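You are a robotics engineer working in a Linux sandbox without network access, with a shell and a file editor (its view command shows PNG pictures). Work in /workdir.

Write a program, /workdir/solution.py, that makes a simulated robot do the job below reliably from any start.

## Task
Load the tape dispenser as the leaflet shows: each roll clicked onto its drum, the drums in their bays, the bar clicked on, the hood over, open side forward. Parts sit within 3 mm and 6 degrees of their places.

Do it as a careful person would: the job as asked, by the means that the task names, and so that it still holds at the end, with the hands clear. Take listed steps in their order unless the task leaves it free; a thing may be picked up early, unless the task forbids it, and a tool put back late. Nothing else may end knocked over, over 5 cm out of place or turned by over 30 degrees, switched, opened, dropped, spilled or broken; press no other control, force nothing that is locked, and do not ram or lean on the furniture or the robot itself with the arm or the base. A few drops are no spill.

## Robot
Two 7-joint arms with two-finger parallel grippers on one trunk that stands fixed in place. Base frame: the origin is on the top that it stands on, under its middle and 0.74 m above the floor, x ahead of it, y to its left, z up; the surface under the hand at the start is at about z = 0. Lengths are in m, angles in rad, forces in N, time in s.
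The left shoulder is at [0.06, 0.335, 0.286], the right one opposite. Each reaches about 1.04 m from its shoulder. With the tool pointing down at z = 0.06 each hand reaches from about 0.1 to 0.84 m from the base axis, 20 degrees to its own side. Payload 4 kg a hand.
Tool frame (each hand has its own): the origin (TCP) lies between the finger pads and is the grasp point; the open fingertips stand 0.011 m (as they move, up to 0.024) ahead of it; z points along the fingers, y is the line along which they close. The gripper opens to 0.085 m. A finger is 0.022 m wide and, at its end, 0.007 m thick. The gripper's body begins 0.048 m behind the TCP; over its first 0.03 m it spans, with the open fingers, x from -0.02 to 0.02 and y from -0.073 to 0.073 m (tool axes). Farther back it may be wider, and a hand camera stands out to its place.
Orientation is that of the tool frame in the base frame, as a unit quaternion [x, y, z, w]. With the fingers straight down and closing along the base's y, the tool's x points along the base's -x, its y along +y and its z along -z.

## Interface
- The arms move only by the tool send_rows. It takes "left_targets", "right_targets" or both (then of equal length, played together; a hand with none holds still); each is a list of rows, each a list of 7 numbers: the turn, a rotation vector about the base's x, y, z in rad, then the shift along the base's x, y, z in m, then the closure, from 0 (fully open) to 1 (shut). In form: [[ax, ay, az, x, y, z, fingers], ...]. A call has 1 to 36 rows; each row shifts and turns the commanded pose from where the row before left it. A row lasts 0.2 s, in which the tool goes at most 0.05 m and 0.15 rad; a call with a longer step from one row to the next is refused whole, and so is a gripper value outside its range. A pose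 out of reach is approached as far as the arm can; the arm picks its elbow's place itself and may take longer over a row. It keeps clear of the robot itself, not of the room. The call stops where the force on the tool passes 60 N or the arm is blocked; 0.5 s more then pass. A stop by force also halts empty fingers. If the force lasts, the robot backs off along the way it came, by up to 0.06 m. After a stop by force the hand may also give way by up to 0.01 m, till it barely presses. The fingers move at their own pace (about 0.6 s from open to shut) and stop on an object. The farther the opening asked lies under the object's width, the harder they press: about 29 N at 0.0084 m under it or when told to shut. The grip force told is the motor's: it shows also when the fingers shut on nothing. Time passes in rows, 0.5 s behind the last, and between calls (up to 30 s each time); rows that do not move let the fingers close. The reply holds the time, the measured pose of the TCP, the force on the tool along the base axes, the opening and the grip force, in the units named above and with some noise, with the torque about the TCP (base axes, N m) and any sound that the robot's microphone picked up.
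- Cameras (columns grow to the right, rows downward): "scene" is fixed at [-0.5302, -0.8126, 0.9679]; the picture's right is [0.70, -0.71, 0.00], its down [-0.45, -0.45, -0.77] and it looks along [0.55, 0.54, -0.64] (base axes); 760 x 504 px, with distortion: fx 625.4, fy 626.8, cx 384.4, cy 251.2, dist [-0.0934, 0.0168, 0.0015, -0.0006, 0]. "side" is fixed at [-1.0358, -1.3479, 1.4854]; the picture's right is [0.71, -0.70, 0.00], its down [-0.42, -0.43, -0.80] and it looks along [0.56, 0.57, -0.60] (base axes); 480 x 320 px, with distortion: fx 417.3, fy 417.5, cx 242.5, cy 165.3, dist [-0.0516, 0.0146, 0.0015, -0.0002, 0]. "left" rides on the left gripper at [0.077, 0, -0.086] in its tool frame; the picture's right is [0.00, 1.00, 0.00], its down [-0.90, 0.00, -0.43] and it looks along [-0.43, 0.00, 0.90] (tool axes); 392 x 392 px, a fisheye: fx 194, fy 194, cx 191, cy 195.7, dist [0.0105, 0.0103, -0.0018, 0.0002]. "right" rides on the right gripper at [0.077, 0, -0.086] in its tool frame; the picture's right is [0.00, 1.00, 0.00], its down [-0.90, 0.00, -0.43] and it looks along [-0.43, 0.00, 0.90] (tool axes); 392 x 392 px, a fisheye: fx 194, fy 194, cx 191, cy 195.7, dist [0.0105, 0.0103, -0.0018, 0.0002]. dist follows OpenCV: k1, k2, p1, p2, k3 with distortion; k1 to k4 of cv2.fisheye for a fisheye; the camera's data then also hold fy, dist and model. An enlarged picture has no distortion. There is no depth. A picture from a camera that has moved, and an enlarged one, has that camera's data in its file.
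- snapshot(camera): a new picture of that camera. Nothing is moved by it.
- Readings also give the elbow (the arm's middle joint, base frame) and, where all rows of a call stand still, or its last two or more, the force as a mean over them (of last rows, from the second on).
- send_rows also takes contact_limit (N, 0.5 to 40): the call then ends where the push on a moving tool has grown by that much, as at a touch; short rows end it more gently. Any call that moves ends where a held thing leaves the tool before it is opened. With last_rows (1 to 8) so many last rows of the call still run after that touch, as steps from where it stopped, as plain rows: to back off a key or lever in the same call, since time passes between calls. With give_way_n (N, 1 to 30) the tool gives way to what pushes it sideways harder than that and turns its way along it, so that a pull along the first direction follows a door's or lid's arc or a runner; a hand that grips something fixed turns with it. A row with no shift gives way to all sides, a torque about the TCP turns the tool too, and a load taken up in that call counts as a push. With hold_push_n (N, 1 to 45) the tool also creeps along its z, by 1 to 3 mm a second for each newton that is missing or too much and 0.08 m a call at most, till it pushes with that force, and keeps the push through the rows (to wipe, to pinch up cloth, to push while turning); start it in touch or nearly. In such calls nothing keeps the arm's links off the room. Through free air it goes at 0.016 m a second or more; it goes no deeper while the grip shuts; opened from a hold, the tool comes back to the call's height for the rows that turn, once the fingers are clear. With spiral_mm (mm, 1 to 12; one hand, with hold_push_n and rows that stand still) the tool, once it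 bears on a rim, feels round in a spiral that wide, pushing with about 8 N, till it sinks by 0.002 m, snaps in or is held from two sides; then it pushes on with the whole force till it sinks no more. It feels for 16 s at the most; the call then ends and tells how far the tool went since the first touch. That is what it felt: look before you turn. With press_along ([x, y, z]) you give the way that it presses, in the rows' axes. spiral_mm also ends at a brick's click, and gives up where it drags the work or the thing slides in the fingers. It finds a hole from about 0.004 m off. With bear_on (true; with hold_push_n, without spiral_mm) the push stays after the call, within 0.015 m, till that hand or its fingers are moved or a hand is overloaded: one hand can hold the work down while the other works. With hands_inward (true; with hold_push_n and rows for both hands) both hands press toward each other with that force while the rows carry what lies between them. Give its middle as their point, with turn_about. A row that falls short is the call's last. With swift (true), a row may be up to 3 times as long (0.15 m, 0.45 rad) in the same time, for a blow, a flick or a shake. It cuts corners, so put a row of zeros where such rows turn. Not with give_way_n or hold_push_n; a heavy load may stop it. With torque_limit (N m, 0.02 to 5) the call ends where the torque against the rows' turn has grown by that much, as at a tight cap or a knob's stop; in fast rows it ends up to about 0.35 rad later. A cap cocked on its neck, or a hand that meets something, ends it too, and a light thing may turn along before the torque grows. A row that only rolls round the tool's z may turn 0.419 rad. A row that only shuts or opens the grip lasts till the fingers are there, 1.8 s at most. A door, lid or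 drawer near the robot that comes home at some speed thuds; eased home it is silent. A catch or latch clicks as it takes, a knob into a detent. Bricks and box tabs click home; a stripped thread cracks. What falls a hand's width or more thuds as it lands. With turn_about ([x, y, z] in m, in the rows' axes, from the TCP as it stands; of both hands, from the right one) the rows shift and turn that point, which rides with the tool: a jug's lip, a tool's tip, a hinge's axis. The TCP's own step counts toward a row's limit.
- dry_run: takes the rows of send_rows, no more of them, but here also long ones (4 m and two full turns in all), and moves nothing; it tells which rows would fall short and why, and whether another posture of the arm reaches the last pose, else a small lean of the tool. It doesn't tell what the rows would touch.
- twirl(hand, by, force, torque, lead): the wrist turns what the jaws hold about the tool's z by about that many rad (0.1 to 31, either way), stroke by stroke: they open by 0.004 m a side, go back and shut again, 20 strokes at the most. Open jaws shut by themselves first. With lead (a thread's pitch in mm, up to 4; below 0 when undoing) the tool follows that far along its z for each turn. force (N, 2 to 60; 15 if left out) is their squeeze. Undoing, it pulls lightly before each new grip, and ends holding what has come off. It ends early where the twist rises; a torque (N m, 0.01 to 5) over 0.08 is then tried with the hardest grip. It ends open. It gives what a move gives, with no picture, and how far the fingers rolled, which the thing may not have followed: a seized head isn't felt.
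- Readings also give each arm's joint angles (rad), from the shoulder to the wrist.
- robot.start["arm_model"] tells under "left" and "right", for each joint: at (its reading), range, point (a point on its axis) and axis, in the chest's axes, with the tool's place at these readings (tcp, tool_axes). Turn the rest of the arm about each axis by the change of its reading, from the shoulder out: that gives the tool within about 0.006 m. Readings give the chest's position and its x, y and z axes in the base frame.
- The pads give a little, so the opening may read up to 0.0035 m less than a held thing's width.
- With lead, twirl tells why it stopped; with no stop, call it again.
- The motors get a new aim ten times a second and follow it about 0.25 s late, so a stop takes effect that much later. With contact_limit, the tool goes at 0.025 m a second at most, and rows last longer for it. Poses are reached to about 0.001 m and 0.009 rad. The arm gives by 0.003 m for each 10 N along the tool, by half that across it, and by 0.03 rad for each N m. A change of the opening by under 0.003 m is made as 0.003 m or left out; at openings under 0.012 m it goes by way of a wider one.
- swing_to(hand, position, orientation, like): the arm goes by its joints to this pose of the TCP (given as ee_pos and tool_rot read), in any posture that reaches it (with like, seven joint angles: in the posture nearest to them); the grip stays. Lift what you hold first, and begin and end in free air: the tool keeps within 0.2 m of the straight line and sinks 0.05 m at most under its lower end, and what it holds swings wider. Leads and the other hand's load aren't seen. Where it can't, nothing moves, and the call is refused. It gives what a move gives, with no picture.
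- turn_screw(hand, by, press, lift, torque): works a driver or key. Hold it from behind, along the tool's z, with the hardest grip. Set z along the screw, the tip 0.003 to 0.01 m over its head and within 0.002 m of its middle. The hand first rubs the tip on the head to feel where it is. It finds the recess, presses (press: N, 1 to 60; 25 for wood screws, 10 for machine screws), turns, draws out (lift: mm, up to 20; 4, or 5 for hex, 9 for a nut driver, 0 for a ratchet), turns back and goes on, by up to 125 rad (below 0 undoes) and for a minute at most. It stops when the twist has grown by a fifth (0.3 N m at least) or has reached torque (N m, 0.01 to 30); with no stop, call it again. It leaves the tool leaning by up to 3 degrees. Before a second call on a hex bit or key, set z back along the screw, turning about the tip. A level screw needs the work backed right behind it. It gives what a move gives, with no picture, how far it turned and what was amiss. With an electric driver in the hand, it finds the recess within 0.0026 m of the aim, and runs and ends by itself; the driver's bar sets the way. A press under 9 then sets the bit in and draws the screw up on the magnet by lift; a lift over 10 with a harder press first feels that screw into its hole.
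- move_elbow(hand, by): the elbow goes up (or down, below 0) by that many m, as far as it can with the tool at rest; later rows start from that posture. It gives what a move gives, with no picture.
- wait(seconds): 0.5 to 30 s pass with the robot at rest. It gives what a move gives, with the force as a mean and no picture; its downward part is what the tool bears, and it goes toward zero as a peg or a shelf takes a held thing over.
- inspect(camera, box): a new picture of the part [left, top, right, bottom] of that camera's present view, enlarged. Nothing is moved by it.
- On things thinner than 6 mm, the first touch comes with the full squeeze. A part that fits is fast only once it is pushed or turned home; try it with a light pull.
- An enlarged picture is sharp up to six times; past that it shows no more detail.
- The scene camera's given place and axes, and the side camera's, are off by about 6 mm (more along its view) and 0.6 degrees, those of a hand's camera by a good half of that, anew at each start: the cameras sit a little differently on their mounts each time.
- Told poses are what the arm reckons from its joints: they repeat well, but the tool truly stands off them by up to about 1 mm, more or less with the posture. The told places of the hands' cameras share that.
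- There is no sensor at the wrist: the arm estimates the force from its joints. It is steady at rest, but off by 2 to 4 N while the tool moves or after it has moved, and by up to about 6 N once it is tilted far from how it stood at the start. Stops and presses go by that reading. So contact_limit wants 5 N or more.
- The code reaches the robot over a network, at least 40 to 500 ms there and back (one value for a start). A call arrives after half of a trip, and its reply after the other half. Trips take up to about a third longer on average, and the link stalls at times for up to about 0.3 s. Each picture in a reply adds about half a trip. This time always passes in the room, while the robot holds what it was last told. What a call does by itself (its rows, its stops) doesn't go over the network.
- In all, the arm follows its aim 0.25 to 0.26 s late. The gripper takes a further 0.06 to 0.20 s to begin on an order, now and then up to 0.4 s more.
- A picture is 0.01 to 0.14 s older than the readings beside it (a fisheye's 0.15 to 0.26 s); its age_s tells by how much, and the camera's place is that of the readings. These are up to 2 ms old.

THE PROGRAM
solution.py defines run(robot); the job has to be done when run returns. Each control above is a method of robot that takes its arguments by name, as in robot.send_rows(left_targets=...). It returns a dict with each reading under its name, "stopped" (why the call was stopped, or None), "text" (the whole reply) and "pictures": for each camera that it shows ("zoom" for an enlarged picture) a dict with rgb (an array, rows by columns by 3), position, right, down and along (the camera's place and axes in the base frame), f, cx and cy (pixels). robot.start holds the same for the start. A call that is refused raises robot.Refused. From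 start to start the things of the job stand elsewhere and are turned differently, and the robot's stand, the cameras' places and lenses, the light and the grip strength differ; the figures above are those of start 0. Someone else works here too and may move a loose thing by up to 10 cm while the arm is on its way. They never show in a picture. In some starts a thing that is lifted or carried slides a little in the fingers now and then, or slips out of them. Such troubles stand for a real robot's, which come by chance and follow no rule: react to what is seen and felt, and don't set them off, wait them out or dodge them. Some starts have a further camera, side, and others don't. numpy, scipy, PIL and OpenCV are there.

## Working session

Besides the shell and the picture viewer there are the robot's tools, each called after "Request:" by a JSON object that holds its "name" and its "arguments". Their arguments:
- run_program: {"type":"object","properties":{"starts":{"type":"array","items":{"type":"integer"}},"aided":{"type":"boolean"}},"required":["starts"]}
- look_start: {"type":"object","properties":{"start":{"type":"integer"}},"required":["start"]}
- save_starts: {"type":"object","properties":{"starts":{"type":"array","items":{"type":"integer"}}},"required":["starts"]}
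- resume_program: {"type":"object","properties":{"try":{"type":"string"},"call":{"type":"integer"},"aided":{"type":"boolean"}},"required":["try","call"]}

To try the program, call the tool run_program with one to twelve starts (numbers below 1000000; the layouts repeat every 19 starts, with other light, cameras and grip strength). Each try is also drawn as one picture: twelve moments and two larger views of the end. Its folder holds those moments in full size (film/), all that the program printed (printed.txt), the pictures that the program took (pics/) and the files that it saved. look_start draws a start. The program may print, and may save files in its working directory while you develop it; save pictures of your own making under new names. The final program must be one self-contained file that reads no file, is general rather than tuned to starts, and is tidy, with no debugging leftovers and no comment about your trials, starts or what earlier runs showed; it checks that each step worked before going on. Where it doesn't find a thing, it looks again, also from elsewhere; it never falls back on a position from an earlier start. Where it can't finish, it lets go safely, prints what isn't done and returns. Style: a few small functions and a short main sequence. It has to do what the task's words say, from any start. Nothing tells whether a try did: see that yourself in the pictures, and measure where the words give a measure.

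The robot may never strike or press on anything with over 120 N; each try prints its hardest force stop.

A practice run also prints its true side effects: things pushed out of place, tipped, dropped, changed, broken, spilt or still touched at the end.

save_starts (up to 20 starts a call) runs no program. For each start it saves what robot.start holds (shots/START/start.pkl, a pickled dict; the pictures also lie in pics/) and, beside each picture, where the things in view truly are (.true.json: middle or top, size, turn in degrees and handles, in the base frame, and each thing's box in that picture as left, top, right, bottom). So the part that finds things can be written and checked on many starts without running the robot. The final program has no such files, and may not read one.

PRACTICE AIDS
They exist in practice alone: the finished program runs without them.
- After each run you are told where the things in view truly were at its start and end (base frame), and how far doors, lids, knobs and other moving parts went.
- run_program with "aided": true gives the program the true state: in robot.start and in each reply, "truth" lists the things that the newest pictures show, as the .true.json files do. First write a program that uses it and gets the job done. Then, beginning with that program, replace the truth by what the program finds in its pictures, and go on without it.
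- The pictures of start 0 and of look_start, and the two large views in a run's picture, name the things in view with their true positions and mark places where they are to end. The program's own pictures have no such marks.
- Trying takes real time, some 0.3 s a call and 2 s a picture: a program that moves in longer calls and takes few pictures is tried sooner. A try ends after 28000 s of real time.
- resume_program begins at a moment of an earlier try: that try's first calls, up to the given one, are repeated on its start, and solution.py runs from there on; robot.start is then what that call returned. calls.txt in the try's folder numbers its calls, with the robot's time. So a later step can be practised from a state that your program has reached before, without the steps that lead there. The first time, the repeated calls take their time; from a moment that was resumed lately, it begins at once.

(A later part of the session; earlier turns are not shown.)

```bash
cd /workdir; head -c 5000 runs/049_start76/log.txt; cat dev/res.py; cat dev/hook.py
```

```text
  653.2   offsets bar 534.2 -51.7 179.8
  653.2 pick bar
  655.9 travel right [-0.84  0.35 -0.    2.15  0.04  1.16  0.05] [ 0.17 -0.47  0.16] 30deg
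  663.5   fit#1 bar r1 share 0.96 d [-1.07 -0.13 -0.86] 0.2deg err [-0.74  0.32  0.43] tilt 179.8/0 yaw 135.9/-44.0 0.1s
  666.1   fit#2 bar r1 share 0.97 d [-0.38  0.49 -0.  ] 0.1deg err [-1.12  0.81  0.43] tilt 179.9/0 yaw 135.9/-44.0 0.1s
  669.2   hold off [ 0.28 -0.1   0.04] [-0.81  0.7   0.04  2.25  0.02  0.72  0.05]
  670.5   width right 28.8/0.2 -> 15.9/38.7
  674.2 hand_over right
  674.2 travel right [ 0.79  0.8  -0.    0.89 -0.1   1.32 -0.95] [0.5  0.16 0.24] 10deg
  685.4 locate_load 15.9 38.8
  685.4   fit#3 bar r1 share 0.69 d [ 1.34 -0.43 -2.8 ] 0.3deg err [-1.01 -0.59  0.57] tilt 148.2/31 yaw 164.1/-16.0 0.1s
  685.4   fit#4 bar r1 share 0.69 d [ 1.33 -0.53 -2.83] 0.5deg err [-1.03 -0.7   0.53] tilt 148.2/31 yaw 164.2/-16.0 0.1s
  691.4   fit#5 bar l1 share 0.76 d [ 2.29 -0.71  0.26] 0.4deg err [ 1.36 -1.33  0.61] tilt 148.1/31 yaw 164.5/-16.0 0.1s
  693.3   fit#6 bar l1 share 0.81 d [ 3.05 -0.83  1.17] 0.7deg err [ 2.13 -1.34  1.52] tilt 148.1/31 yaw 164.8/-16.0 0.1s
  696.0   hold off [-0.1   0.46 -0.25] [-0.37  0.96 -0.05  1.71 -1.02  1.61 -1.47]
  697.1   width left 30.4/0.0 -> 12.0/38.7
  698.4   width right 15.9/37.9 -> 36.0/0.1
  701.0 hand_over left
  701.0 travel left [ 0.67 -0.23 -0.    1.9  -0.01  1.3  -1.54] [0.27 0.16 0.36] 10deg
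  712.2 locate_load 12.0 38.6
  712.2   fit#7 bar l1 share 0.72 d [ 0.6  -1.72 -0.87] 3.2deg err [ 0.69 -1.28 -2.16] tilt 80.7/100 yaw 51.1/-130.0 0.1s
  712.2   fit#8 bar l1 share 0.71 d [-1.22 -4.14 -3.69] 12.1deg err [-1.13 -3.69 -4.98] tilt 82.5/100 yaw 52.2/-130.0 0.1s
  720.5   fit#9 bar r1 share 0.93 d [-1.05  2.03  2.27] 3.6deg err [-0.25  0.56 -0.19] tilt 80.6/100 yaw 49.2/-130.0 0.1s
  722.4   fit#10 bar r1 share 0.82 d [-0.48  2.01  2.64] 3.4deg err [0.41 0.53 0.18] tilt 80.9/100 yaw 49.4/-130.0 0.1s
  725.2   hold off [-0.38 -0.28 -0.04] [ 0.45  0.7  -0.08  1.64 -1.16  1.68 -2.27]
  726.6   width right 29.1/0.1 -> 15.9/38.8
  727.9   width left 12.0/39.3 -> 32.0/0.2
  729.8 put bar right
  729.8 travel right [ 1.1   0.47 -0.    1.74  0.01  0.95 -1.34] [0.26 0.06 0.17] 1deg
  741.6 locate_load 15.9 38.4
  741.6   fit#11 bar r1 share 0.97 d [-0.98 -0.75 -0.4 ] 1.2deg err [-0.5  -0.75  0.69] tilt 0.2/180 yaw 166.4/-13.0 0.1s
  741.6   fit#12 dispenser r1 share 0.59 d [-0.83  0.55 -0.09] 0.2deg err [-0.22 -1.05  1.12] tilt 0.5/0 yaw 167.6/168.0 0.1s
  741.6   fit#13 dispenser r1 share 0.59 d [-0.84  0.57 -0.1 ] 0.2deg err [-0.23 -1.04  1.11] tilt 0.5/0 yaw 167.6/168.0 0.1s
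  743.5 sink off [-0.12 -0.21 64.76] [0.55 0.32 0.17]
  749.5  -> sink True off [ 0.28  0.19 -0.04] [-0.07 -0.08  0.17] F [1.3, 1.4, -0.6]
  749.5 locate_load 15.9 38.5
  749.5   fit#14 bar r1 share 0.97 d [-0.38  0.24 -0.18] 0.2deg err [-0.33 -0.16  0.42] tilt 0.7/179 yaw 167.9/-12.0 0.1s
  749.5   fit#15 dispenser r1 share 0.64 d [-0.73 -0.49 -0.4 ] 0.3deg err [-0.95 -1.54  0.72] tilt 0.6/0 yaw 167.8/168.0 0.1s
  749.5   fit#16 dispenser r1 share 0.64 d [-0.76 -0.57 -0.56] 0.3deg err [-0.99 -1.62  0.56] tilt 0.6/0 yaw 167.9/168.0 0.1s
  753.1 sink off [-0.25  0.19 20.61] [-0.   -0.12  0.09]
  755.6  -> sink True off [0.05 0.09 0.21] [ 0.12 -0.02 -0.03] F [1.5, 1.5, 2.5]
  756.7   width right 15.9/38.7 -> 25.2/0.1
  760.0   fit#17 bar r1 share 0.99 d [ 0.47  0.19 -0.31] 0.9deg err [-0.75 -0.76 -0.3 ] tilt 1.4/180 yaw 167.7/-12.0 0.1s
  760.0   offsets bar 0.5 -0.3 0.9
  760.0 press bar
  761.9 travel left [ 0.92  0.16  0.    2.   -0.01  0.98 -2.28] [0.26 0.06 0.22] 1deg
  771.0   fit#18 dispenser l1 share 0.49 d [ 1.78 -0.45 -0.06] 0.3deg err [ 0.83 -1.98  0.66] tilt 0.5/0 yaw 168.1/168.0 0.1s
  771.0   fit#19 dispenser l1 share 0.49 d [ 1.86 -0.37 -0.17] 0.5deg err [ 0.9  -1.91  0.54] tilt 0.6/0 yaw 168.3/168.0 0.1s
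  772.7 sink off [ 0.17  0.75 50.26] [-0.11  0.17 -0.17]
  777.6    ! send_rows stopped in row 21 (left hand): the force on the tool changed by as much as was asked; the   
  777.6  -> sink True off [0.37 0.25 5.66] [ 0.17 -0.19 -0.16] F [-1.7, 0.0, 1.5]
  784.4    ! send_rows stopped in row 2 (left hand): the held thing left the tool; the commanded pose is now the   
  785.6  -> press click False
  785.6 PRINT the bar didn't click, and is to be turned over; beginning the step anew
  785.6 find bar
  785.6 study bar [0.26 0.06 0.06]
  785.6 judge 
  785.6   fit#20 bar l1 share 0.91 d [-2.93 -5.3  -7.96] 17.8deg err [-3.68 -6.05 -8.26] tilt 160.8/180 yaw 167.9/-12.0 0.1s
  785.6  -> judge 0.91 0.91
  785.6  -> study True
  785.6   offsets bar 6.1 -8.3 161.3
  785.6 pick bar
  785.6 PRINT no way to carry the bar to its place; trying again
  785.6 find bar
  785.6 study bar [0.26 0.06 0.05]
  785.6 judge 
  785.6   fit#21 bar l1 share 0.91 d [-1.2  -1.29 -2.97] 0.6deg err [ -4.88  -7.34 -11.23] tilt 160.4/180 yaw 167.7/-12.0 0.1s
  785.6  -> judge 0.91 0.91
  785.6  -> study True
  785.6   offsets bar 7.9 -11.3 160.9
  7"""res.py RUN CLOCK BODYFILE: builds solution.py that goes on from the first call of RUN ending at or after CLOCK"""
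import sys,pickle,base64,glob,os,numpy as np
run,clock,body=sys.argv[1],float(sys.argv[2]),sys.argv[3]
d=glob.glob(f'/workdir/runs/{run}*')[0]
def stream(p):
    out=[]
    with open(p,'rb') as f:
        while True:
            try: out.append(pickle.load(f))
            except EOFError: return out
calls=[l.split() for l in open(d+'/calls.txt')]
n,t=next((int(c[0]),float(c[1])) for c in calls if float(c[1])>=clock-0.051)
if os.path.exists(d+'/state.pkl'):
    S=stream(d+'/state.pkl'); start=S[0]; st=next((s for s in S[1:] if s['clock']>=t-0.12),S[-1])
    later=[s for s in S[1:] if s['clock']<t-0.12]
    if later: st['hands']=[(a[0],*b[1:]) for a,b in zip(later[-1]['hands'],st['hands'])]
else:
    start=pickle.load(open('/workdir/shots/0/start.pkl','rb')); start['pictures']={c:{**p,'rgb':p['rgb'].shape} for c,p in start['pictures'].items()}
    F=stream(d+'/fits.pkl')[57]
    st=dict(things={k:(p,p is not None) for k,p in F['things'].items()},mounts=F['mounts'],floor=0.125,hands=[(0.03,None,None,0),(0.0303,None,None,0)])
src=''.join(open(f).read() for f in sorted(glob.glob('/workdir/src/*.py')))+open('/workdir/dev/hook.py').read()
src+=f"""
import base64
_start,_st=_pk.loads(base64.b64decode({base64.b64encode(pickle.dumps((start,st)))!r}))
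{open(body).read()}
def _run(robot):
    now=dict(robot.start)
    for p in _start['pictures'].values(): p['rgb']=np.zeros(p['rgb'],np.uint8)
    robot.start=_start; b=Bench(robot); b.state.update(now); b.floor=_st['floor']; b.mounts.update(_st['mounts']); _S['bench']=b
    for n,(p,s) in _st['things'].items(): b.things[n].pose,b.things[n].sure,b.things[n].identified=p,s,True
    for h,(a,l,g,w) in zip(b.hands,_st['hands']): h.asked,h.load,h.grip,h.width=a,l and b.things[l],g,w
    body(b)
"""
open('/workdir/solution.py','w').write(src); print(os.path.basename(d),'call',n,'at',t)


# ======== development hook ========
import time as _t, pickle as _pk, traceback as _tb, os as _os
_L=open('log.txt','w'); _S=dict(n=0,truth={},bench=None)
np.set_printoptions(suppress=True,linewidth=200,precision=2)
def _log(*a):
    b=_S['bench']; _L.write(f"{b.state['clock'] if b else 0:7.1f} "+' '.join(str(x) for x in a)+'\n'); _L.flush()
_print=print; _R=np.random.default_rng(); _DROP=None
#DROP
def print(*a):
    _log('PRINT',*a); _S['np']=_S.get('np',0)+1
    if _S['np']<=(0 if _DROP else 4): _print(f"{_S['bench'].state['clock']:.0f}",*a)
    if _S['np']>(24 if _DROP else 14): raise RuntimeError('too many troubles')
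_call=Bench.call
def _c(self,name,**k):
    _S['bench']=self
    with open('state.pkl','ab') as f:
        if not _S.get('dumped'):
            _S['dumped']=1; st=dict(self.robot.start); st['pictures']={c:{**p,'rgb':p['rgb'].shape} for c,p in st['pictures'].items()}; _pk.dump(st,f)
        _pk.dump(dict(clock=self.state['clock'],things={n:(t.pose,t.sure) for n,t in self.things.items()},mounts=dict(self.mounts),floor=self.floor,
            hands=[(h.asked,h.load and h.load.name,h.grip,h.width) for h in self.hands]),f)
    try: r=_call(self,name,**k)
    except Refusal as e: _log('REFUSED',name,k.get('hand'),np.round(k.get('like',[]),2),str(e)[:100]); raise
    for t in r.get('truth') or []:
        o=_S['truth'].get(t['name']); _S['truth'][t['name']]=t
        if o and 'centre' in t and any(w in t['name'] for w in('board','dispenser','leaflet','carton')) and np.linalg.norm(np.subtract(t['centre'],o['centre']))>.0018: _log('  MOVED',t['name'],(np.subtract(t['centre'],o['centre']))*1000)
    for h in self.hands:
        if h.load and not h.other.load and _S.get('drop',{}).get(h.load.name) is not None and name!='inspect':
            _S['drop'][h.load.name]-=1
            if _S['drop'][h.load.name]<0:
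                _S['drop'][h.load.name]=None; _log('DROP',h.load.name,h.load.centre,f'{np.degrees(np.arccos(h.load.pose[2,2])):.0f}deg')
                self.state.update(self.robot.send_rows(**{h.side+'_targets':[[0]*6+[1-min(OPEN,h.opening+.014)/OPEN]]*3+[[0]*6+[1-h.asked/OPEN]]*4}))
    ex=[l for l in r['text'].split('\n') if l and not l.startswith(('clock','left_','right_','chest','left joints allow','right joints allow','left joints','right joints','stopped in','heard'))] if name in('send_rows','swing_to') else []
    if r.get('stopped') or r.get('heard') or ex: _log('   !',name,(r.get('stopped') or '')[:90],r.get('heard') or '',' | '.join(ex)[:200])
    return r
Bench.call=_c
_TN={'12 mm roll':'narrow','24 mm roll':'medium','36 mm roll':'wide'}
def _truth(thing):
    key=_TN.get(thing.name,thing.name.replace('loaded ',''))
    for n,t in _S['truth'].items():
        if key in n: return t
_mp=match_pose
def match_pose(bench,thing,views,guess,spread,pivot=None,shape=None):
    t0=_t.process_time(); pose,share=_mp(bench,thing,views,guess,spread,pivot,shape); _S['n']+=1; t=_truth(thing); e=''
    if t: e=f"err {(carry(pose,thing.middle)-t['centre'])*1000} tilt {np.degrees(np.arccos(np.clip(pose[2,2],-1,1))):.1f}/{t['tilt']} yaw {np.degrees(np.arctan2(pose[1,0],pose[0,0])):.1f}/{t['yaw']}"
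    _log(f"  fit#{_S['n']} {thing.name}{'*' if shape else ''} {views[-1].camera[0]}{len(views)} share {share:.2f} d {(carry(pose,thing.middle)-carry(guess,thing.middle))*1000} {np.degrees(apart(pose,guess)[1]):.1f}deg",e,f'{_t.process_time()-t0:.1f}s')
    v=views[-1]; sh=shape or thing.shape; ed=sh.visible(carry(inverse(pose),v.pose[:3,3])); p=carry(pose,ed[:,0]); p=p[v.shows(p)]; p=p[bench.unhidden(thing,p,v.pose[:3,3])]
    im=cv2.resize(v.rgb[:,:,::-1],None,fx=1.5,fy=1.5,interpolation=cv2.INTER_CUBIC)
    for u in v.project(p): cv2.circle(im,tuple(np.round(((u+.5)*1.5-.5)*16).astype(int)),11,(0,255,0),-1,cv2.LINE_AA,4)
    cv2.imwrite(f"f{_S['n']:03}.jpg",im)
    with open('fits.pkl','ab') as f:
        _pk.dump(dict(n=_S['n'],name=thing.name,guess=guess,spread=spread,pivot=pivot,pose=pose,share=share,rival=shape is not None,truth=t,things={k:x.pose for k,x in bench.things.items()},mounts=dict(bench.mounts),
          views=[{k:(cv2.imencode('.png',x)[1] if k=='rgb' else x) for k,x in vars(w).items() if k not in('cache','mounts')} for w in views]),f)
    return pose,share
def _wrap(name,show=lambda *a,**k:'',after=lambda r,*a,**k:''):
    f=globals()[name]
    def g(*a,**k):
        if name!='follow': _log(name,show(*a,**k))
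        t0=_t.process_time(); r=f(*a,**k); x=after(r,*a,**k)
        if x: _log(' ->',name,x)
        return r
    globals()[name]=g
def _tilt(p): return f'{np.degrees(np.arccos(np.clip(-p[2,2],-1,1))):.0f}deg'
_wrap('locate_load',lambda b,h:f'{h.opening*1000:.1f} {h.squeeze}')
_wrap('travel',lambda h,g,**k:f"{h.side} {g} {h.chain.forward(g)[0][0,:3,3]} {_tilt(h.chain.forward(g)[0][0])}",lambda r,h,g,**k:f'dq {h.joints-g}' if np.abs(h.joints-g).max()>0.25 else '')
_wrap('follow',lambda h,g:h.side,lambda r,*a:'' if r else 'NO WAY'); _wrap('pick',lambda b,t,g:t.name); _wrap('hand_over',lambda b,h,g:h.side); _wrap('find',lambda b,t:t.name)
_wrap('put',lambda b,h,g,*a:f'{h.load.name} {h.side}'); _wrap('set_down',lambda b,h,*a:h.side)
_wrap('press',lambda b,d,*a:d.name,lambda r,*a:f'click {r}'); _wrap('calibrate',lambda b,h:h.side,lambda r,b,h:f"{b.mounts[h.side][:3,3]*1000} {turn_between(np.eye(4),b.mounts[h.side])/DEG}")
_wrap('sink',lambda h,t,s:f'off {(h.pose-t)[:3,3]*1000} {turn_between(t,h.pose)/DEG}',lambda r,h,t,s:f"{r} off {(h.pose-t)[:3,3]*1000} {turn_between(t,h.pose)/DEG} F {h.reading('ft_force')}")
_wrap('study',lambda b,t,*a:f'{t.name} {t.centre}',lambda r,*a:str(r)); _wrap('examine',lambda b,t:f'{t.name} {t.centre}'); _wrap('judge',lambda *a:'',lambda r,*a:f'{r[1]:.2f} {r[2]:.2f}')
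_wrap('feels_seated',lambda *a:'',lambda r,b,h:f'{r} top {carry(h.pose,.135*Z)[2]*1000-149:.1f}')
_off=offsets
def offsets(t,g):
    r=_off(t,g); _log(f'  offsets {t.name} {r[0]*1000:.1f} {r[1]*1000:.1f} {r[2]/DEG:.1f}'); return r
_th=Hand.take_hold
def _t2(self,t,g):
    _log('  hold off',carry(inverse(t.pose@g.tool),self.pose[:3,3])*1000,self.joints)
    _th(self,t,g)
    if t.soft: _log(f'  grip {self.asked*1000:.2f} {self.opening*1000:.1f}/{self.squeeze}')
    if _DROP and t.name not in _S.setdefault('drop',{}) and _R.uniform()<_DROP(t): _S['drop'][t.name]=int(_R.integers(2,8))
Hand.take_hold=_t2
_so=Hand.set_opening
def _s2(self,o):
    a=(self.opening,self.squeeze); _so(self,o)
    if self.squeeze>0.5 or a[1]>0.5: _log(f'  width {self.side} {a[0]*1000:.1f}/{a[1]} -> {self.opening*1000:.1f}/{self.squeeze}')
Hand.set_opening=_s2
_cand=TopView.candidates
def _c2(self,*a,**k):
    t0=_t.process_time(); r=_cand(self,*a,**k); _log('  cands',[(round(s,3),*p[:2,3].round(2).tolist()) for s,p in r[:4]],f'{_t.process_time()-t0:.1f}s'); return r
TopView.candidates=_c2
_run=run
def run(robot):
    for t in robot.start.get('truth') or []: _S['truth'][t['name']]=t
    try: _run(robot)
    except Exception as e: _log(_tb.format_exc()); _print('EXC',repr(e))
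    _print('troubles',_S.get('np',0))
    import resource; _log('END cpu',_t.process_time(),'rss',resource.getrusage(0).ru_maxrss//1024)
```

```bash
cd /workdir; cat src/a_shapes.py; cat src/b_arm.py
```

```text
"""Loads the tape dispenser: rolls onto drums, drums into their bays, then the bar and the hood.

Every thing has a small solid model. The models are found in the pictures by their edges and
colours, and the same models keep the arms clear of the things. A pose is a 4 x 4 matrix.
"""
import itertools
from collections import namedtuple
from functools import lru_cache

import cv2
import numpy as np
from scipy.optimize import least_squares
from scipy.sparse.csgraph import dijkstra
from scipy.spatial import ConvexHull, cKDTree
from scipy.spatial.distance import cdist
from scipy.spatial.transform import Rotation

MM = 0.001
DEG = np.pi / 180
X, Y, Z = np.eye(3)
RANDOM = np.random.default_rng(0)


class Trouble(Exception):
    """A step didn't work out."""


class Missing(Trouble):
    """A thing can't be found."""


class Refusal(Trouble):
    """The robot won't do a call."""


# ---------------------------------------------------------------- poses

def frame(shift=(0, 0, 0), turn=(0, 0, 0)):
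    """A pose, or a stack of them, from a shift and a rotation vector."""
    shift, turn = np.broadcast_arrays(shift, turn)
    pose = np.zeros((*shift.shape[:-1], 4, 4)) + np.eye(4)
    pose[..., :3, :3] = Rotation.from_rotvec(np.array(turn, float).reshape(-1, 3)).as_matrix().reshape(*turn.shape, 3)
    pose[..., :3, 3] = shift
    return pose


def spin(angle, axis=Z):
    return frame(turn=angle * np.asarray(axis))


def raised(pose, height):
    return frame(height * Z) @ pose


def axes_frame(y, z, origin=(0, 0, 0)):
    pose = frame(origin)
    pose[:3, :3] = np.column_stack([np.cross(y, z), y, z])
    return pose


def inverse(pose):
    return np.linalg.inv(pose)


def carry(pose, points):
    """The points as one pose, or each of a stack of poses, places them."""
    points = np.asarray(points, float)
    if points.ndim == 1:
        return pose[..., :3, :3] @ points + pose[..., :3, 3]
    return points @ np.swapaxes(pose[..., :3, :3], -1, -2) + pose[..., None, :3, 3]


def unit(v):
    return v / np.maximum(np.linalg.norm(v, axis=-1, keepdims=True), 1e-12)


def turn_between(a, b):
    return Rotation.from_matrix(b[..., :3, :3] @ np.swapaxes(a[..., :3, :3], -1, -2)).as_rotvec()


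def apart(a, b):
    """Distance and angle between poses."""
    return (np.linalg.norm(a[..., :3, 3] - b[..., :3, 3], axis=-1),
            np.linalg.norm(turn_between(a, b), axis=-1))


# ---------------------------------------------------------------- solid models (sizes in mm)

def box(x0, x1, y0, y1, z0, z1):
    return np.array(list(itertools.product((x0, x1), (y0, y1), (z0, z1))), float)


def circle(x, y, radius, z, count=24):
    angle = np.arange(count) * 2 * np.pi / count
    return np.column_stack([x + radius * np.cos(angle), y + radius * np.sin(angle), z + 0 * angle])


def peg(x, y, radius, z0, z1, top=None, count=24):
    return np.vstack([circle(x, y, radius, z0, count), circle(x, y, top or radius, z1, count)])


def slab(x0, x1, outline):
    """An outline in y and z, drawn out along x."""
    return np.array([(x, y, z) for x in (x0, x1) for y, z in outline], float)


def ring_edges(x, y, radius, z):
    points = circle(x, y, radius, z, max(12, int(2 * radius)))
    out = unit(points - (x, y, z))
    return np.stack([points * MM, np.cross(Z, out), 0 * out + Z, out], 1)


def hull_edges(hull, step):
    """Samples along the edges: place, direction and the normals of the two faces."""
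    samples = []
    for face, (corners, neighbours) in enumerate(zip(hull.simplices, hull.neighbors)):
        for k, other in enumerate(neighbours):
            n1, n2 = hull.equations[[face, other], :3]
            if face < other and n1 @ n2 < 0.9999:
                a, b = hull.points[np.delete(corners, k)]
                count = max(1, round(np.linalg.norm(b - a) / step))
                samples += [(a + (b - a) * (i + 0.5) / count, unit(b - a), n1, n2) for i in range(count)]
    return np.array(samples)


def hull_skin(hull, step=4 * MM):
    samples = []
    for a, b, c in hull.points[hull.simplices]:
        count = int(max(np.linalg.norm([b - a, c - a, c - b], axis=1)) / step) + 1
        u, v = np.nonzero(np.add.outer(np.arange(count + 1), np.arange(count + 1)) <= count)
        samples.append(a + np.outer(u / count, b - a) + np.outer(v / count, c - a))
    return np.vstack(samples)


def thinned(points, step):
    """Indices of one point for each cell of a grid."""
    return np.unique(np.floor(points / step + 0.37), axis=0, return_index=True)[1]


def inside(solids, points):
    return np.any([np.all(points @ s[:, :3].T + s[:, 3] < 0, 1) for s in solids], 0)


def hidden(solids, points, eye):
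    """Which points have one of the convex solids between them and the eye."""
    covered = np.zeros(len(points), bool)
    for planes in solids:
        height = points @ planes[:, :3].T + planes[:, 3] + 0.3 * MM
        rise = (eye - points) @ planes[:, :3].T
        cross = -height / np.where(np.abs(rise) < 1e-12, 1e-12, rise)
        enter = np.where(rise < 0, cross, 0).max(1).clip(0)
        covered |= enter < np.where(rise > -1e-12, cross, 1).min(1).clip(None, 1)
    return covered


class Shape:
    """Convex pieces, given by their corners, with rings drawn on them and patches of colour.

    Creases show from every side; edges of round pieces show only as outlines.
    Clear pieces take up room but hide nothing.
    """

    def __init__(self, pieces, paint, rings=(), drawn=None, clear=(), step=3):
        def hulls(corner_sets):
            return [ConvexHull(corners * MM) for corners in corner_sets]

        self.solids = [np.unique(hull.equations.round(7), axis=0) for hull in hulls(pieces)]
        edges = np.concatenate([hull_edges(hull, step * MM) for hull in hulls(drawn or pieces)])
        if not drawn:
            place, _, n1, n2 = edges.transpose(1, 0, 2)
            filled = sum(inside(self.solids, place + 0.4 * MM * (i * n1 + j * n2))
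                         for i, j in ((1, -1), (1, 1), (-1, 1)))
            edges = edges[filled % 2 == 0]
        sharp = np.sum(edges[:, 2] * edges[:, 3], 1) < 0.9
        self.creases = np.concatenate([edges[sharp]] + [ring_edges(*ring) for ring in rings])
        self.outlines = edges[~sharp]
        skin = np.vstack([hull_skin(hull) for hull in hulls([*pieces, *clear])])
        self.skin = skin[thinned(skin, 3 * MM)]
        self.paint = {colour: np.array(points, float) * MM for colour, points in paint.items()}

    def join(self, other, pose):
        """Takes in another shape that sits on this one."""
        def moved(edges):
            return edges @ pose[:3, :3].T + np.outer((1, 0, 0, 0), pose[:3, 3])

        self.creases = np.concatenate([self.creases, moved(other.creases)])
        self.outlines = np.concatenate([self.outlines, moved(other.outlines)])
        self.skin = np.vstack([self.skin, carry(pose, other.skin)])
        self.solids += [planes @ inverse(pose) for planes in other.solids]
        self.paint.update({colour: carry(pose, points) for colour, points in other.paint.items()})
        return self

    def on_table(self, pose):
        return raised(pose, -carry(pose, self.skin)[:, 2].min())

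    def visible(self, eye):
        """The edge samples that show from a place given in the shape's own frame."""
        place, _, n1, n2 = self.outlines.transpose(1, 0, 2)
        grazed = np.sum(n1 * (eye - place), 1) * np.sum(n2 * (eye - place), 1) < 0
        edges = np.concatenate([self.creases, self.outlines[grazed]])
        return edges[~hidden(self.solids, edges[:, 0], eye)]


def lattice(xs, ys, z):
    return list(itertools.product(xs, ys, [z]))


ROLL_WIDTH = {"yellow": 12, "red": 24, "blue": 36}
BAY_X = {"yellow": -60, "red": -12, "blue": 48}
AXLE_Y, AXLE_Z = 16, 70
ROLL_OUTER, ROLL_INNER, ROLL_SEAT = 45.5, 38, 13
POST_X, POST_Y, POST_Z = 72, -70, 52
PLATE_Z, KNOB_TOP = 14, 135
HOLES_X, HOLE_FLOOR = (-102, 0, 102), 4
QUARTERS = [spin(k * 90 * DEG) for k in range(4)]


def dispenser_shape():
    pieces = [box(-105, 105, -86, 86, 0, PLATE_Z)]
    for x, web in ((-81, (-7, 0)), (-39, (-1.5, 1.5)), (15, (-1.5, 1.5)), (81, (0, 7))):
        for side in (-1, 1):
            outline = ((5.4, PLATE_Z), (36, PLATE_Z), (17, 84), (10.4, 84), (5.4, 76))
            pieces.append(slab(x - 7, x + 7, [(AXLE_Y + side * y, z) for y, z in outline]))
        pieces.append(box(x - 7, x + 7, AXLE_Y - 5.4, AXLE_Y + 5.4, PLATE_Z, 65))
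        pieces.append(box(x + web[0], x + web[1], AXLE_Y - 5.4, AXLE_Y + 5.4, 65, 76))
    for side in (-1, 1):
        pieces.append(peg(side * POST_X, POST_Y, 6, PLATE_Z, POST_Z))
        pieces.append(peg(side * POST_X, POST_Y, 2.7, POST_Z, 62))
        pieces += [box(side * 88 - 10, side * 88 + 10, y - 2, y + 2, PLATE_Z, 20) for y in (-42, 74.5)]
    dots = {"yellow": -61, "red": -12, "blue": 49}
    paint = {"teal": lattice(range(-96, 97, 24), (-78, -34, 16, 64), PLATE_Z)}
    return Shape(pieces, paint, rings=[(x, -51, 8.5, PLATE_Z) for x in dots.values()], step=4)


def drum_pieces(width):
    top = ROLL_SEAT + width
    spoke = slab(-2, 2, ((0, ROLL_SEAT), (37.5, ROLL_SEAT), (37.5, top - 4), (34.5, top), (0, top)))
    arms = [carry(turn, piece) for turn in QUARTERS for piece in (spoke, box(-5, 5, 0, 43, 10, ROLL_SEAT))]
    return [peg(0, 0, 5, 0, top + 13), peg(0, 0, 10, 10, top)] + arms


def drum_paint(colour):
    top = ROLL_SEAT + ROLL_WIDTH[colour]
    spoke = [(r, 0, top - 1) for r in (6, 14, 22, 30)] + [(r, 0, ROLL_SEAT - 1) for r in (22, 38)] + [(0, 0, top + 8)]
    return {colour: [carry(turn, point) for turn in QUARTERS for point in spoke]}


def roll_shape(width):
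    rims = [circle(0, 0, r, z) for r in (ROLL_INNER + 0.6, ROLL_OUTER - 0.3) for z in (0.3, width - 0.3)]
    pieces = [np.vstack([rim[[k - 1, k]] for rim in rims]) for k in range(24)]
    paint = {"cream": [*circle(0, 0, 41.7, width, 16), *circle(0, 0, 42.5, 0.15 * width, 16)]}
    return Shape(pieces, paint, rings=[(0, 0, ROLL_INNER, z) for z in (0, width)],
                 drawn=[peg(0, 0, ROLL_OUTER, 0, width, count=64)])


def drum_shape(colour):
    return Shape(drum_pieces(ROLL_WIDTH[colour]), drum_paint(colour), step=2.5)


def loaded_shape(colour, pinch=0.0):
    """A drum with its roll, which a grip across its faces makes narrower by a share."""
    width = ROLL_WIDTH[colour]
    return drum_shape(colour).join(roll_shape(width * (1 - pinch)), frame((ROLL_SEAT + width * pinch / 2) * MM * Z))


def bar_shape():
    return Shape([box(-88, 88, -8, 8, -6, 6)], {"steel": lattice(range(-56, 57, 14), [0], 6)},
                 rings=[(x, 0, 3.6, z) for x in (-POST_X, POST_X) for z in (-6, 6)])


def hood_shape():
    """Of the clear sheets, only the lid's edges show reliably."""
    knob = [peg(0, 0, 11.5, 112, 115), peg(0, 0, 9.5, 115, KNOB_TOP)]
    walls = [box(-92, 92, -55, 55, 0, 112)]
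    lid = [box(x, x + length, -55, 55, 111.9, 112) for x, length in ((-92, 184), (-89, 178))]
    return Shape(knob, {"black": [*circle(0, 0, 4, 132, 6), *circle(0, 0, 4, 122, 6)]},
                 drawn=knob + lid, clear=walls, step=8)


def board_shape():
    paint = {"wood": lattice((-140, -70, -35, 35, 70, 140), (-36, -18, 18, 36), PLATE_Z)}
    return Shape([box(-150, 150, -48, 48, 0, PLATE_Z)], paint,
                 rings=[(x, 0, 5.3, PLATE_Z) for x in HOLES_X], step=5)


def leaflet_shape():
    sheet = [(x, -96 + 148 * k, 265 * k) for x in range(-180, 181, 40) for k in (0.12, 0.36, 0.6, 0.84)]
    return Shape([slab(-210, 210, ((-96, 0), (52, 266), (96, 0)))], {"cream": sheet}, step=10)


def carton_shape():
    return Shape([box(-100, 100, -55, 55, 0, 110)], {"wood": lattice(range(-80, 81, 40), (-40, 0, 40), 110)},
                 step=6)


# ---------------------------------------------------------------- the robot's body

SIDES = ("left", "right")
OPEN = 0.085
FINGER_STEP = OPEN / 255
PAD_HALF = 0.011


def tip_reach(opening):
    """How far the fingertips stand ahead of the TCP."""
    return 0.011 + np.sqrt(0.0567 ** 2 - (opening / 2 - 0.0055) ** 2) - 0.043


def box_balls(x0, x1, y0, y1, z0, z1, radius):
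    """Balls (x, y, z, radius) that fill a box given in mm."""
    spans = [np.linspace(a + radius, b - radius, int(np.ceil((b - a - 2 * radius) / (1.5 * radius))) + 1)
             if b - a > 2 * radius else [(a + b) / 2] for a, b in ((x0, x1), (y0, y1), (z0, z1))]
    return np.array(list(itertools.product(*spans, [radius]))) * MM


def rod_balls(a, b, radius, count):
    """Balls along the line from a to b, or along each of many such lines."""
    centres = a[..., None, :] + np.linspace(0, 1, count)[:, None] * (b - a)[..., None, :]
    return np.concatenate([centres, np.full((*centres.shape[:-1], 1), radius)], -1)


@lru_cache(maxsize=None)
def hand_balls(opening):
    gap, tip = opening / 2 / MM, tip_reach(opening) / MM
    finger = np.vstack([box_balls(-12, 12, gap - 0.5, gap + 8, tip - 16, tip + 0.5, 4.3),
                        box_balls(-12.5, 12.5, gap - 0.5, gap + 13.5, tip - 42, tip - 7, 7),
                        box_balls(-16, 16, gap, gap + 31, tip - 64, tip - 33, 13),
                        box_balls(-22, 22, 0, 64 + gap / 4, -98, -42, 22)])
    return np.vstack([finger, finger * (1, -1, 1, 1), box_balls(-40, 40, -40, 40, -190, -80, 40),
                      box_balls(-57, -25, -28, 28, -122, -78, 16), box_balls(30, 98, -26, 26, -116, -80, 18),
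                      box_balls(30, 78, -48, 48, -168, -132, 18)])


def placed_balls(pose, balls):
    centres = carry(pose, balls[:, :3])
    return np.concatenate([centres, np.broadcast_to(balls[:, 3:], (*centres.shape[:-1], 1))], -1)


MAST = np.vstack([box_balls(-58, 58, -58, 58, -30, 110, 58), box_balls(-130, 90, -45, 45, 60, 130, 35),
                  rod_balls(np.array([0.01, 0, 0.1]), np.array([-0.21, 0, 0.95]), 0.03, 30),
                  box_balls(-260, -120, -80, 80, 850, 980, 60)])


class Chain:
    """Kinematics of one arm, for many postures at once."""

    def __init__(self, start, side):
        model = start["arm_model"][side]
        chest = axes_frame(*np.array(start["chest axes"])[1:], start["chest position"])
        self.zero, self.limits = np.array(model["at"]), np.array(model["range"])
        self.points = carry(chest, model["point"])
        self.axes = unit(np.array(model["axis"]) @ chest[:3, :3].T)
        self.cross = np.cross(np.eye(3), self.axes[:, None])
        self.tool = chest @ axes_frame(*unit(np.array(model["tool_axes"]))[1:], model["tcp"])
        self.column = rod_balls(self.points[0] * (1, 1, 0), self.points[1] + 0.02 * Z, 0.06, 10)
        self.folded = rod_balls(self.points[1], self.points[1] + 0.3 * Z, 0.085, 6)

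    def forward(self, joints):
        """Tool poses, and a point and the axis of each joint."""
        turn = (np.atleast_2d(joints) - self.zero)[..., None, None]
        steps = np.eye(3) + np.sin(turn) * self.cross + (1 - np.cos(turn)) * (self.cross @ self.cross)
        link = np.tile(np.eye(4), (len(turn), 1, 1))
        points, axes = [], []
        for k in range(7):
            points.append(carry(link, self.points[k]))
            axes.append(link[:, :3, :3] @ self.axes[k])
            link[:, :3, :3] = link[:, :3, :3] @ steps[:, k]
            link[:, :3, 3] = points[-1] - link[:, :3, :3] @ self.points[k]
        return link @ self.tool, np.stack(points, 1), np.stack(axes, 1)

    def facing(self, bearing, lean=0.3, bend=1.7):
        """Elbow-up postures toward these bearings, with the tool pointing down."""
        bearing = np.atleast_1d(bearing)
        joints = np.tile([0, lean, 0, bend, 0, np.pi - lean - bend, 0.0], (len(bearing), 1))
        joints[:, 0] = bearing * self.axes[0, 2]
        return joints

    def solve(self, poses, joints=None):
        """Postures with the elbow up that reach the poses, and which of them do."""
        if joints is None:
            wrist = carry(poses, -0.31 * Z) - self.points[0]
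            joints = self.facing(np.arctan2(wrist[:, 1], wrist[:, 0]).clip(-2.6, 2.6))
            tool, _, axes = self.forward(joints)
            joints[:, 6] = np.arctan2(np.sum(np.cross(tool[:, :3, 1], poses[:, :3, 1]) * axes[:, 6], 1),
                                      np.sum(tool[:, :3, 1] * poses[:, :3, 1], 1))
        joints = np.array(np.broadcast_to(joints, (len(poses), 7)))
        for rounds_left in range(28, 0, -1):
            tool, points, axes = self.forward(joints)
            miss = np.hstack([poses[:, :3, 3] - tool[:, :3, 3], 0.3 * turn_between(tool, poses)])
            rates = np.concatenate([np.cross(axes, tool[:, None, :3, 3] - points), 0.3 * axes], 2)
            drift = np.outer(-0.3 * joints[:, 2] * (rounds_left > 5), np.eye(7)[2])
            wanted = miss - np.einsum("nj,nji->ni", drift, rates)
            damped = np.swapaxes(rates, 1, 2) @ rates + 2e-4 * np.eye(6)
            step = drift + (rates @ np.linalg.solve(damped, wanted[..., None]))[..., 0]
            joints += step / np.maximum(1, np.abs(step).max(1, keepdims=True) / 0.4)
            joints[:, 6] = (joints[:, 6] + np.pi) % (2 * np.pi) - np.pi
            joints[:, :6] = joints[:, :6].clip(self.limits[:6, 0] + 0.04, self.limits[:6, 1] - 0.04)
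        return joints, (np.linalg.norm(miss, axis=1) < 0.5 * MM) & (np.abs(joints[:, 6]) < 2.9)

    def balls(self, joints, carried):
        """The moving links, then the balls that ride with the tool."""
        tool, points, _ = self.forward(joints)
        shoulder, elbow, wrist = points[:, 1], points[:, 3], points[:, 5]
        return np.concatenate([rod_balls(shoulder, elbow, 0.064, 10)[:, 2:], rod_balls(elbow, wrist, 0.058, 8),
                               rod_balls(wrist, carry(tool, -0.19 * Z), 0.05, 4), placed_balls(tool, carried)], 1)
```

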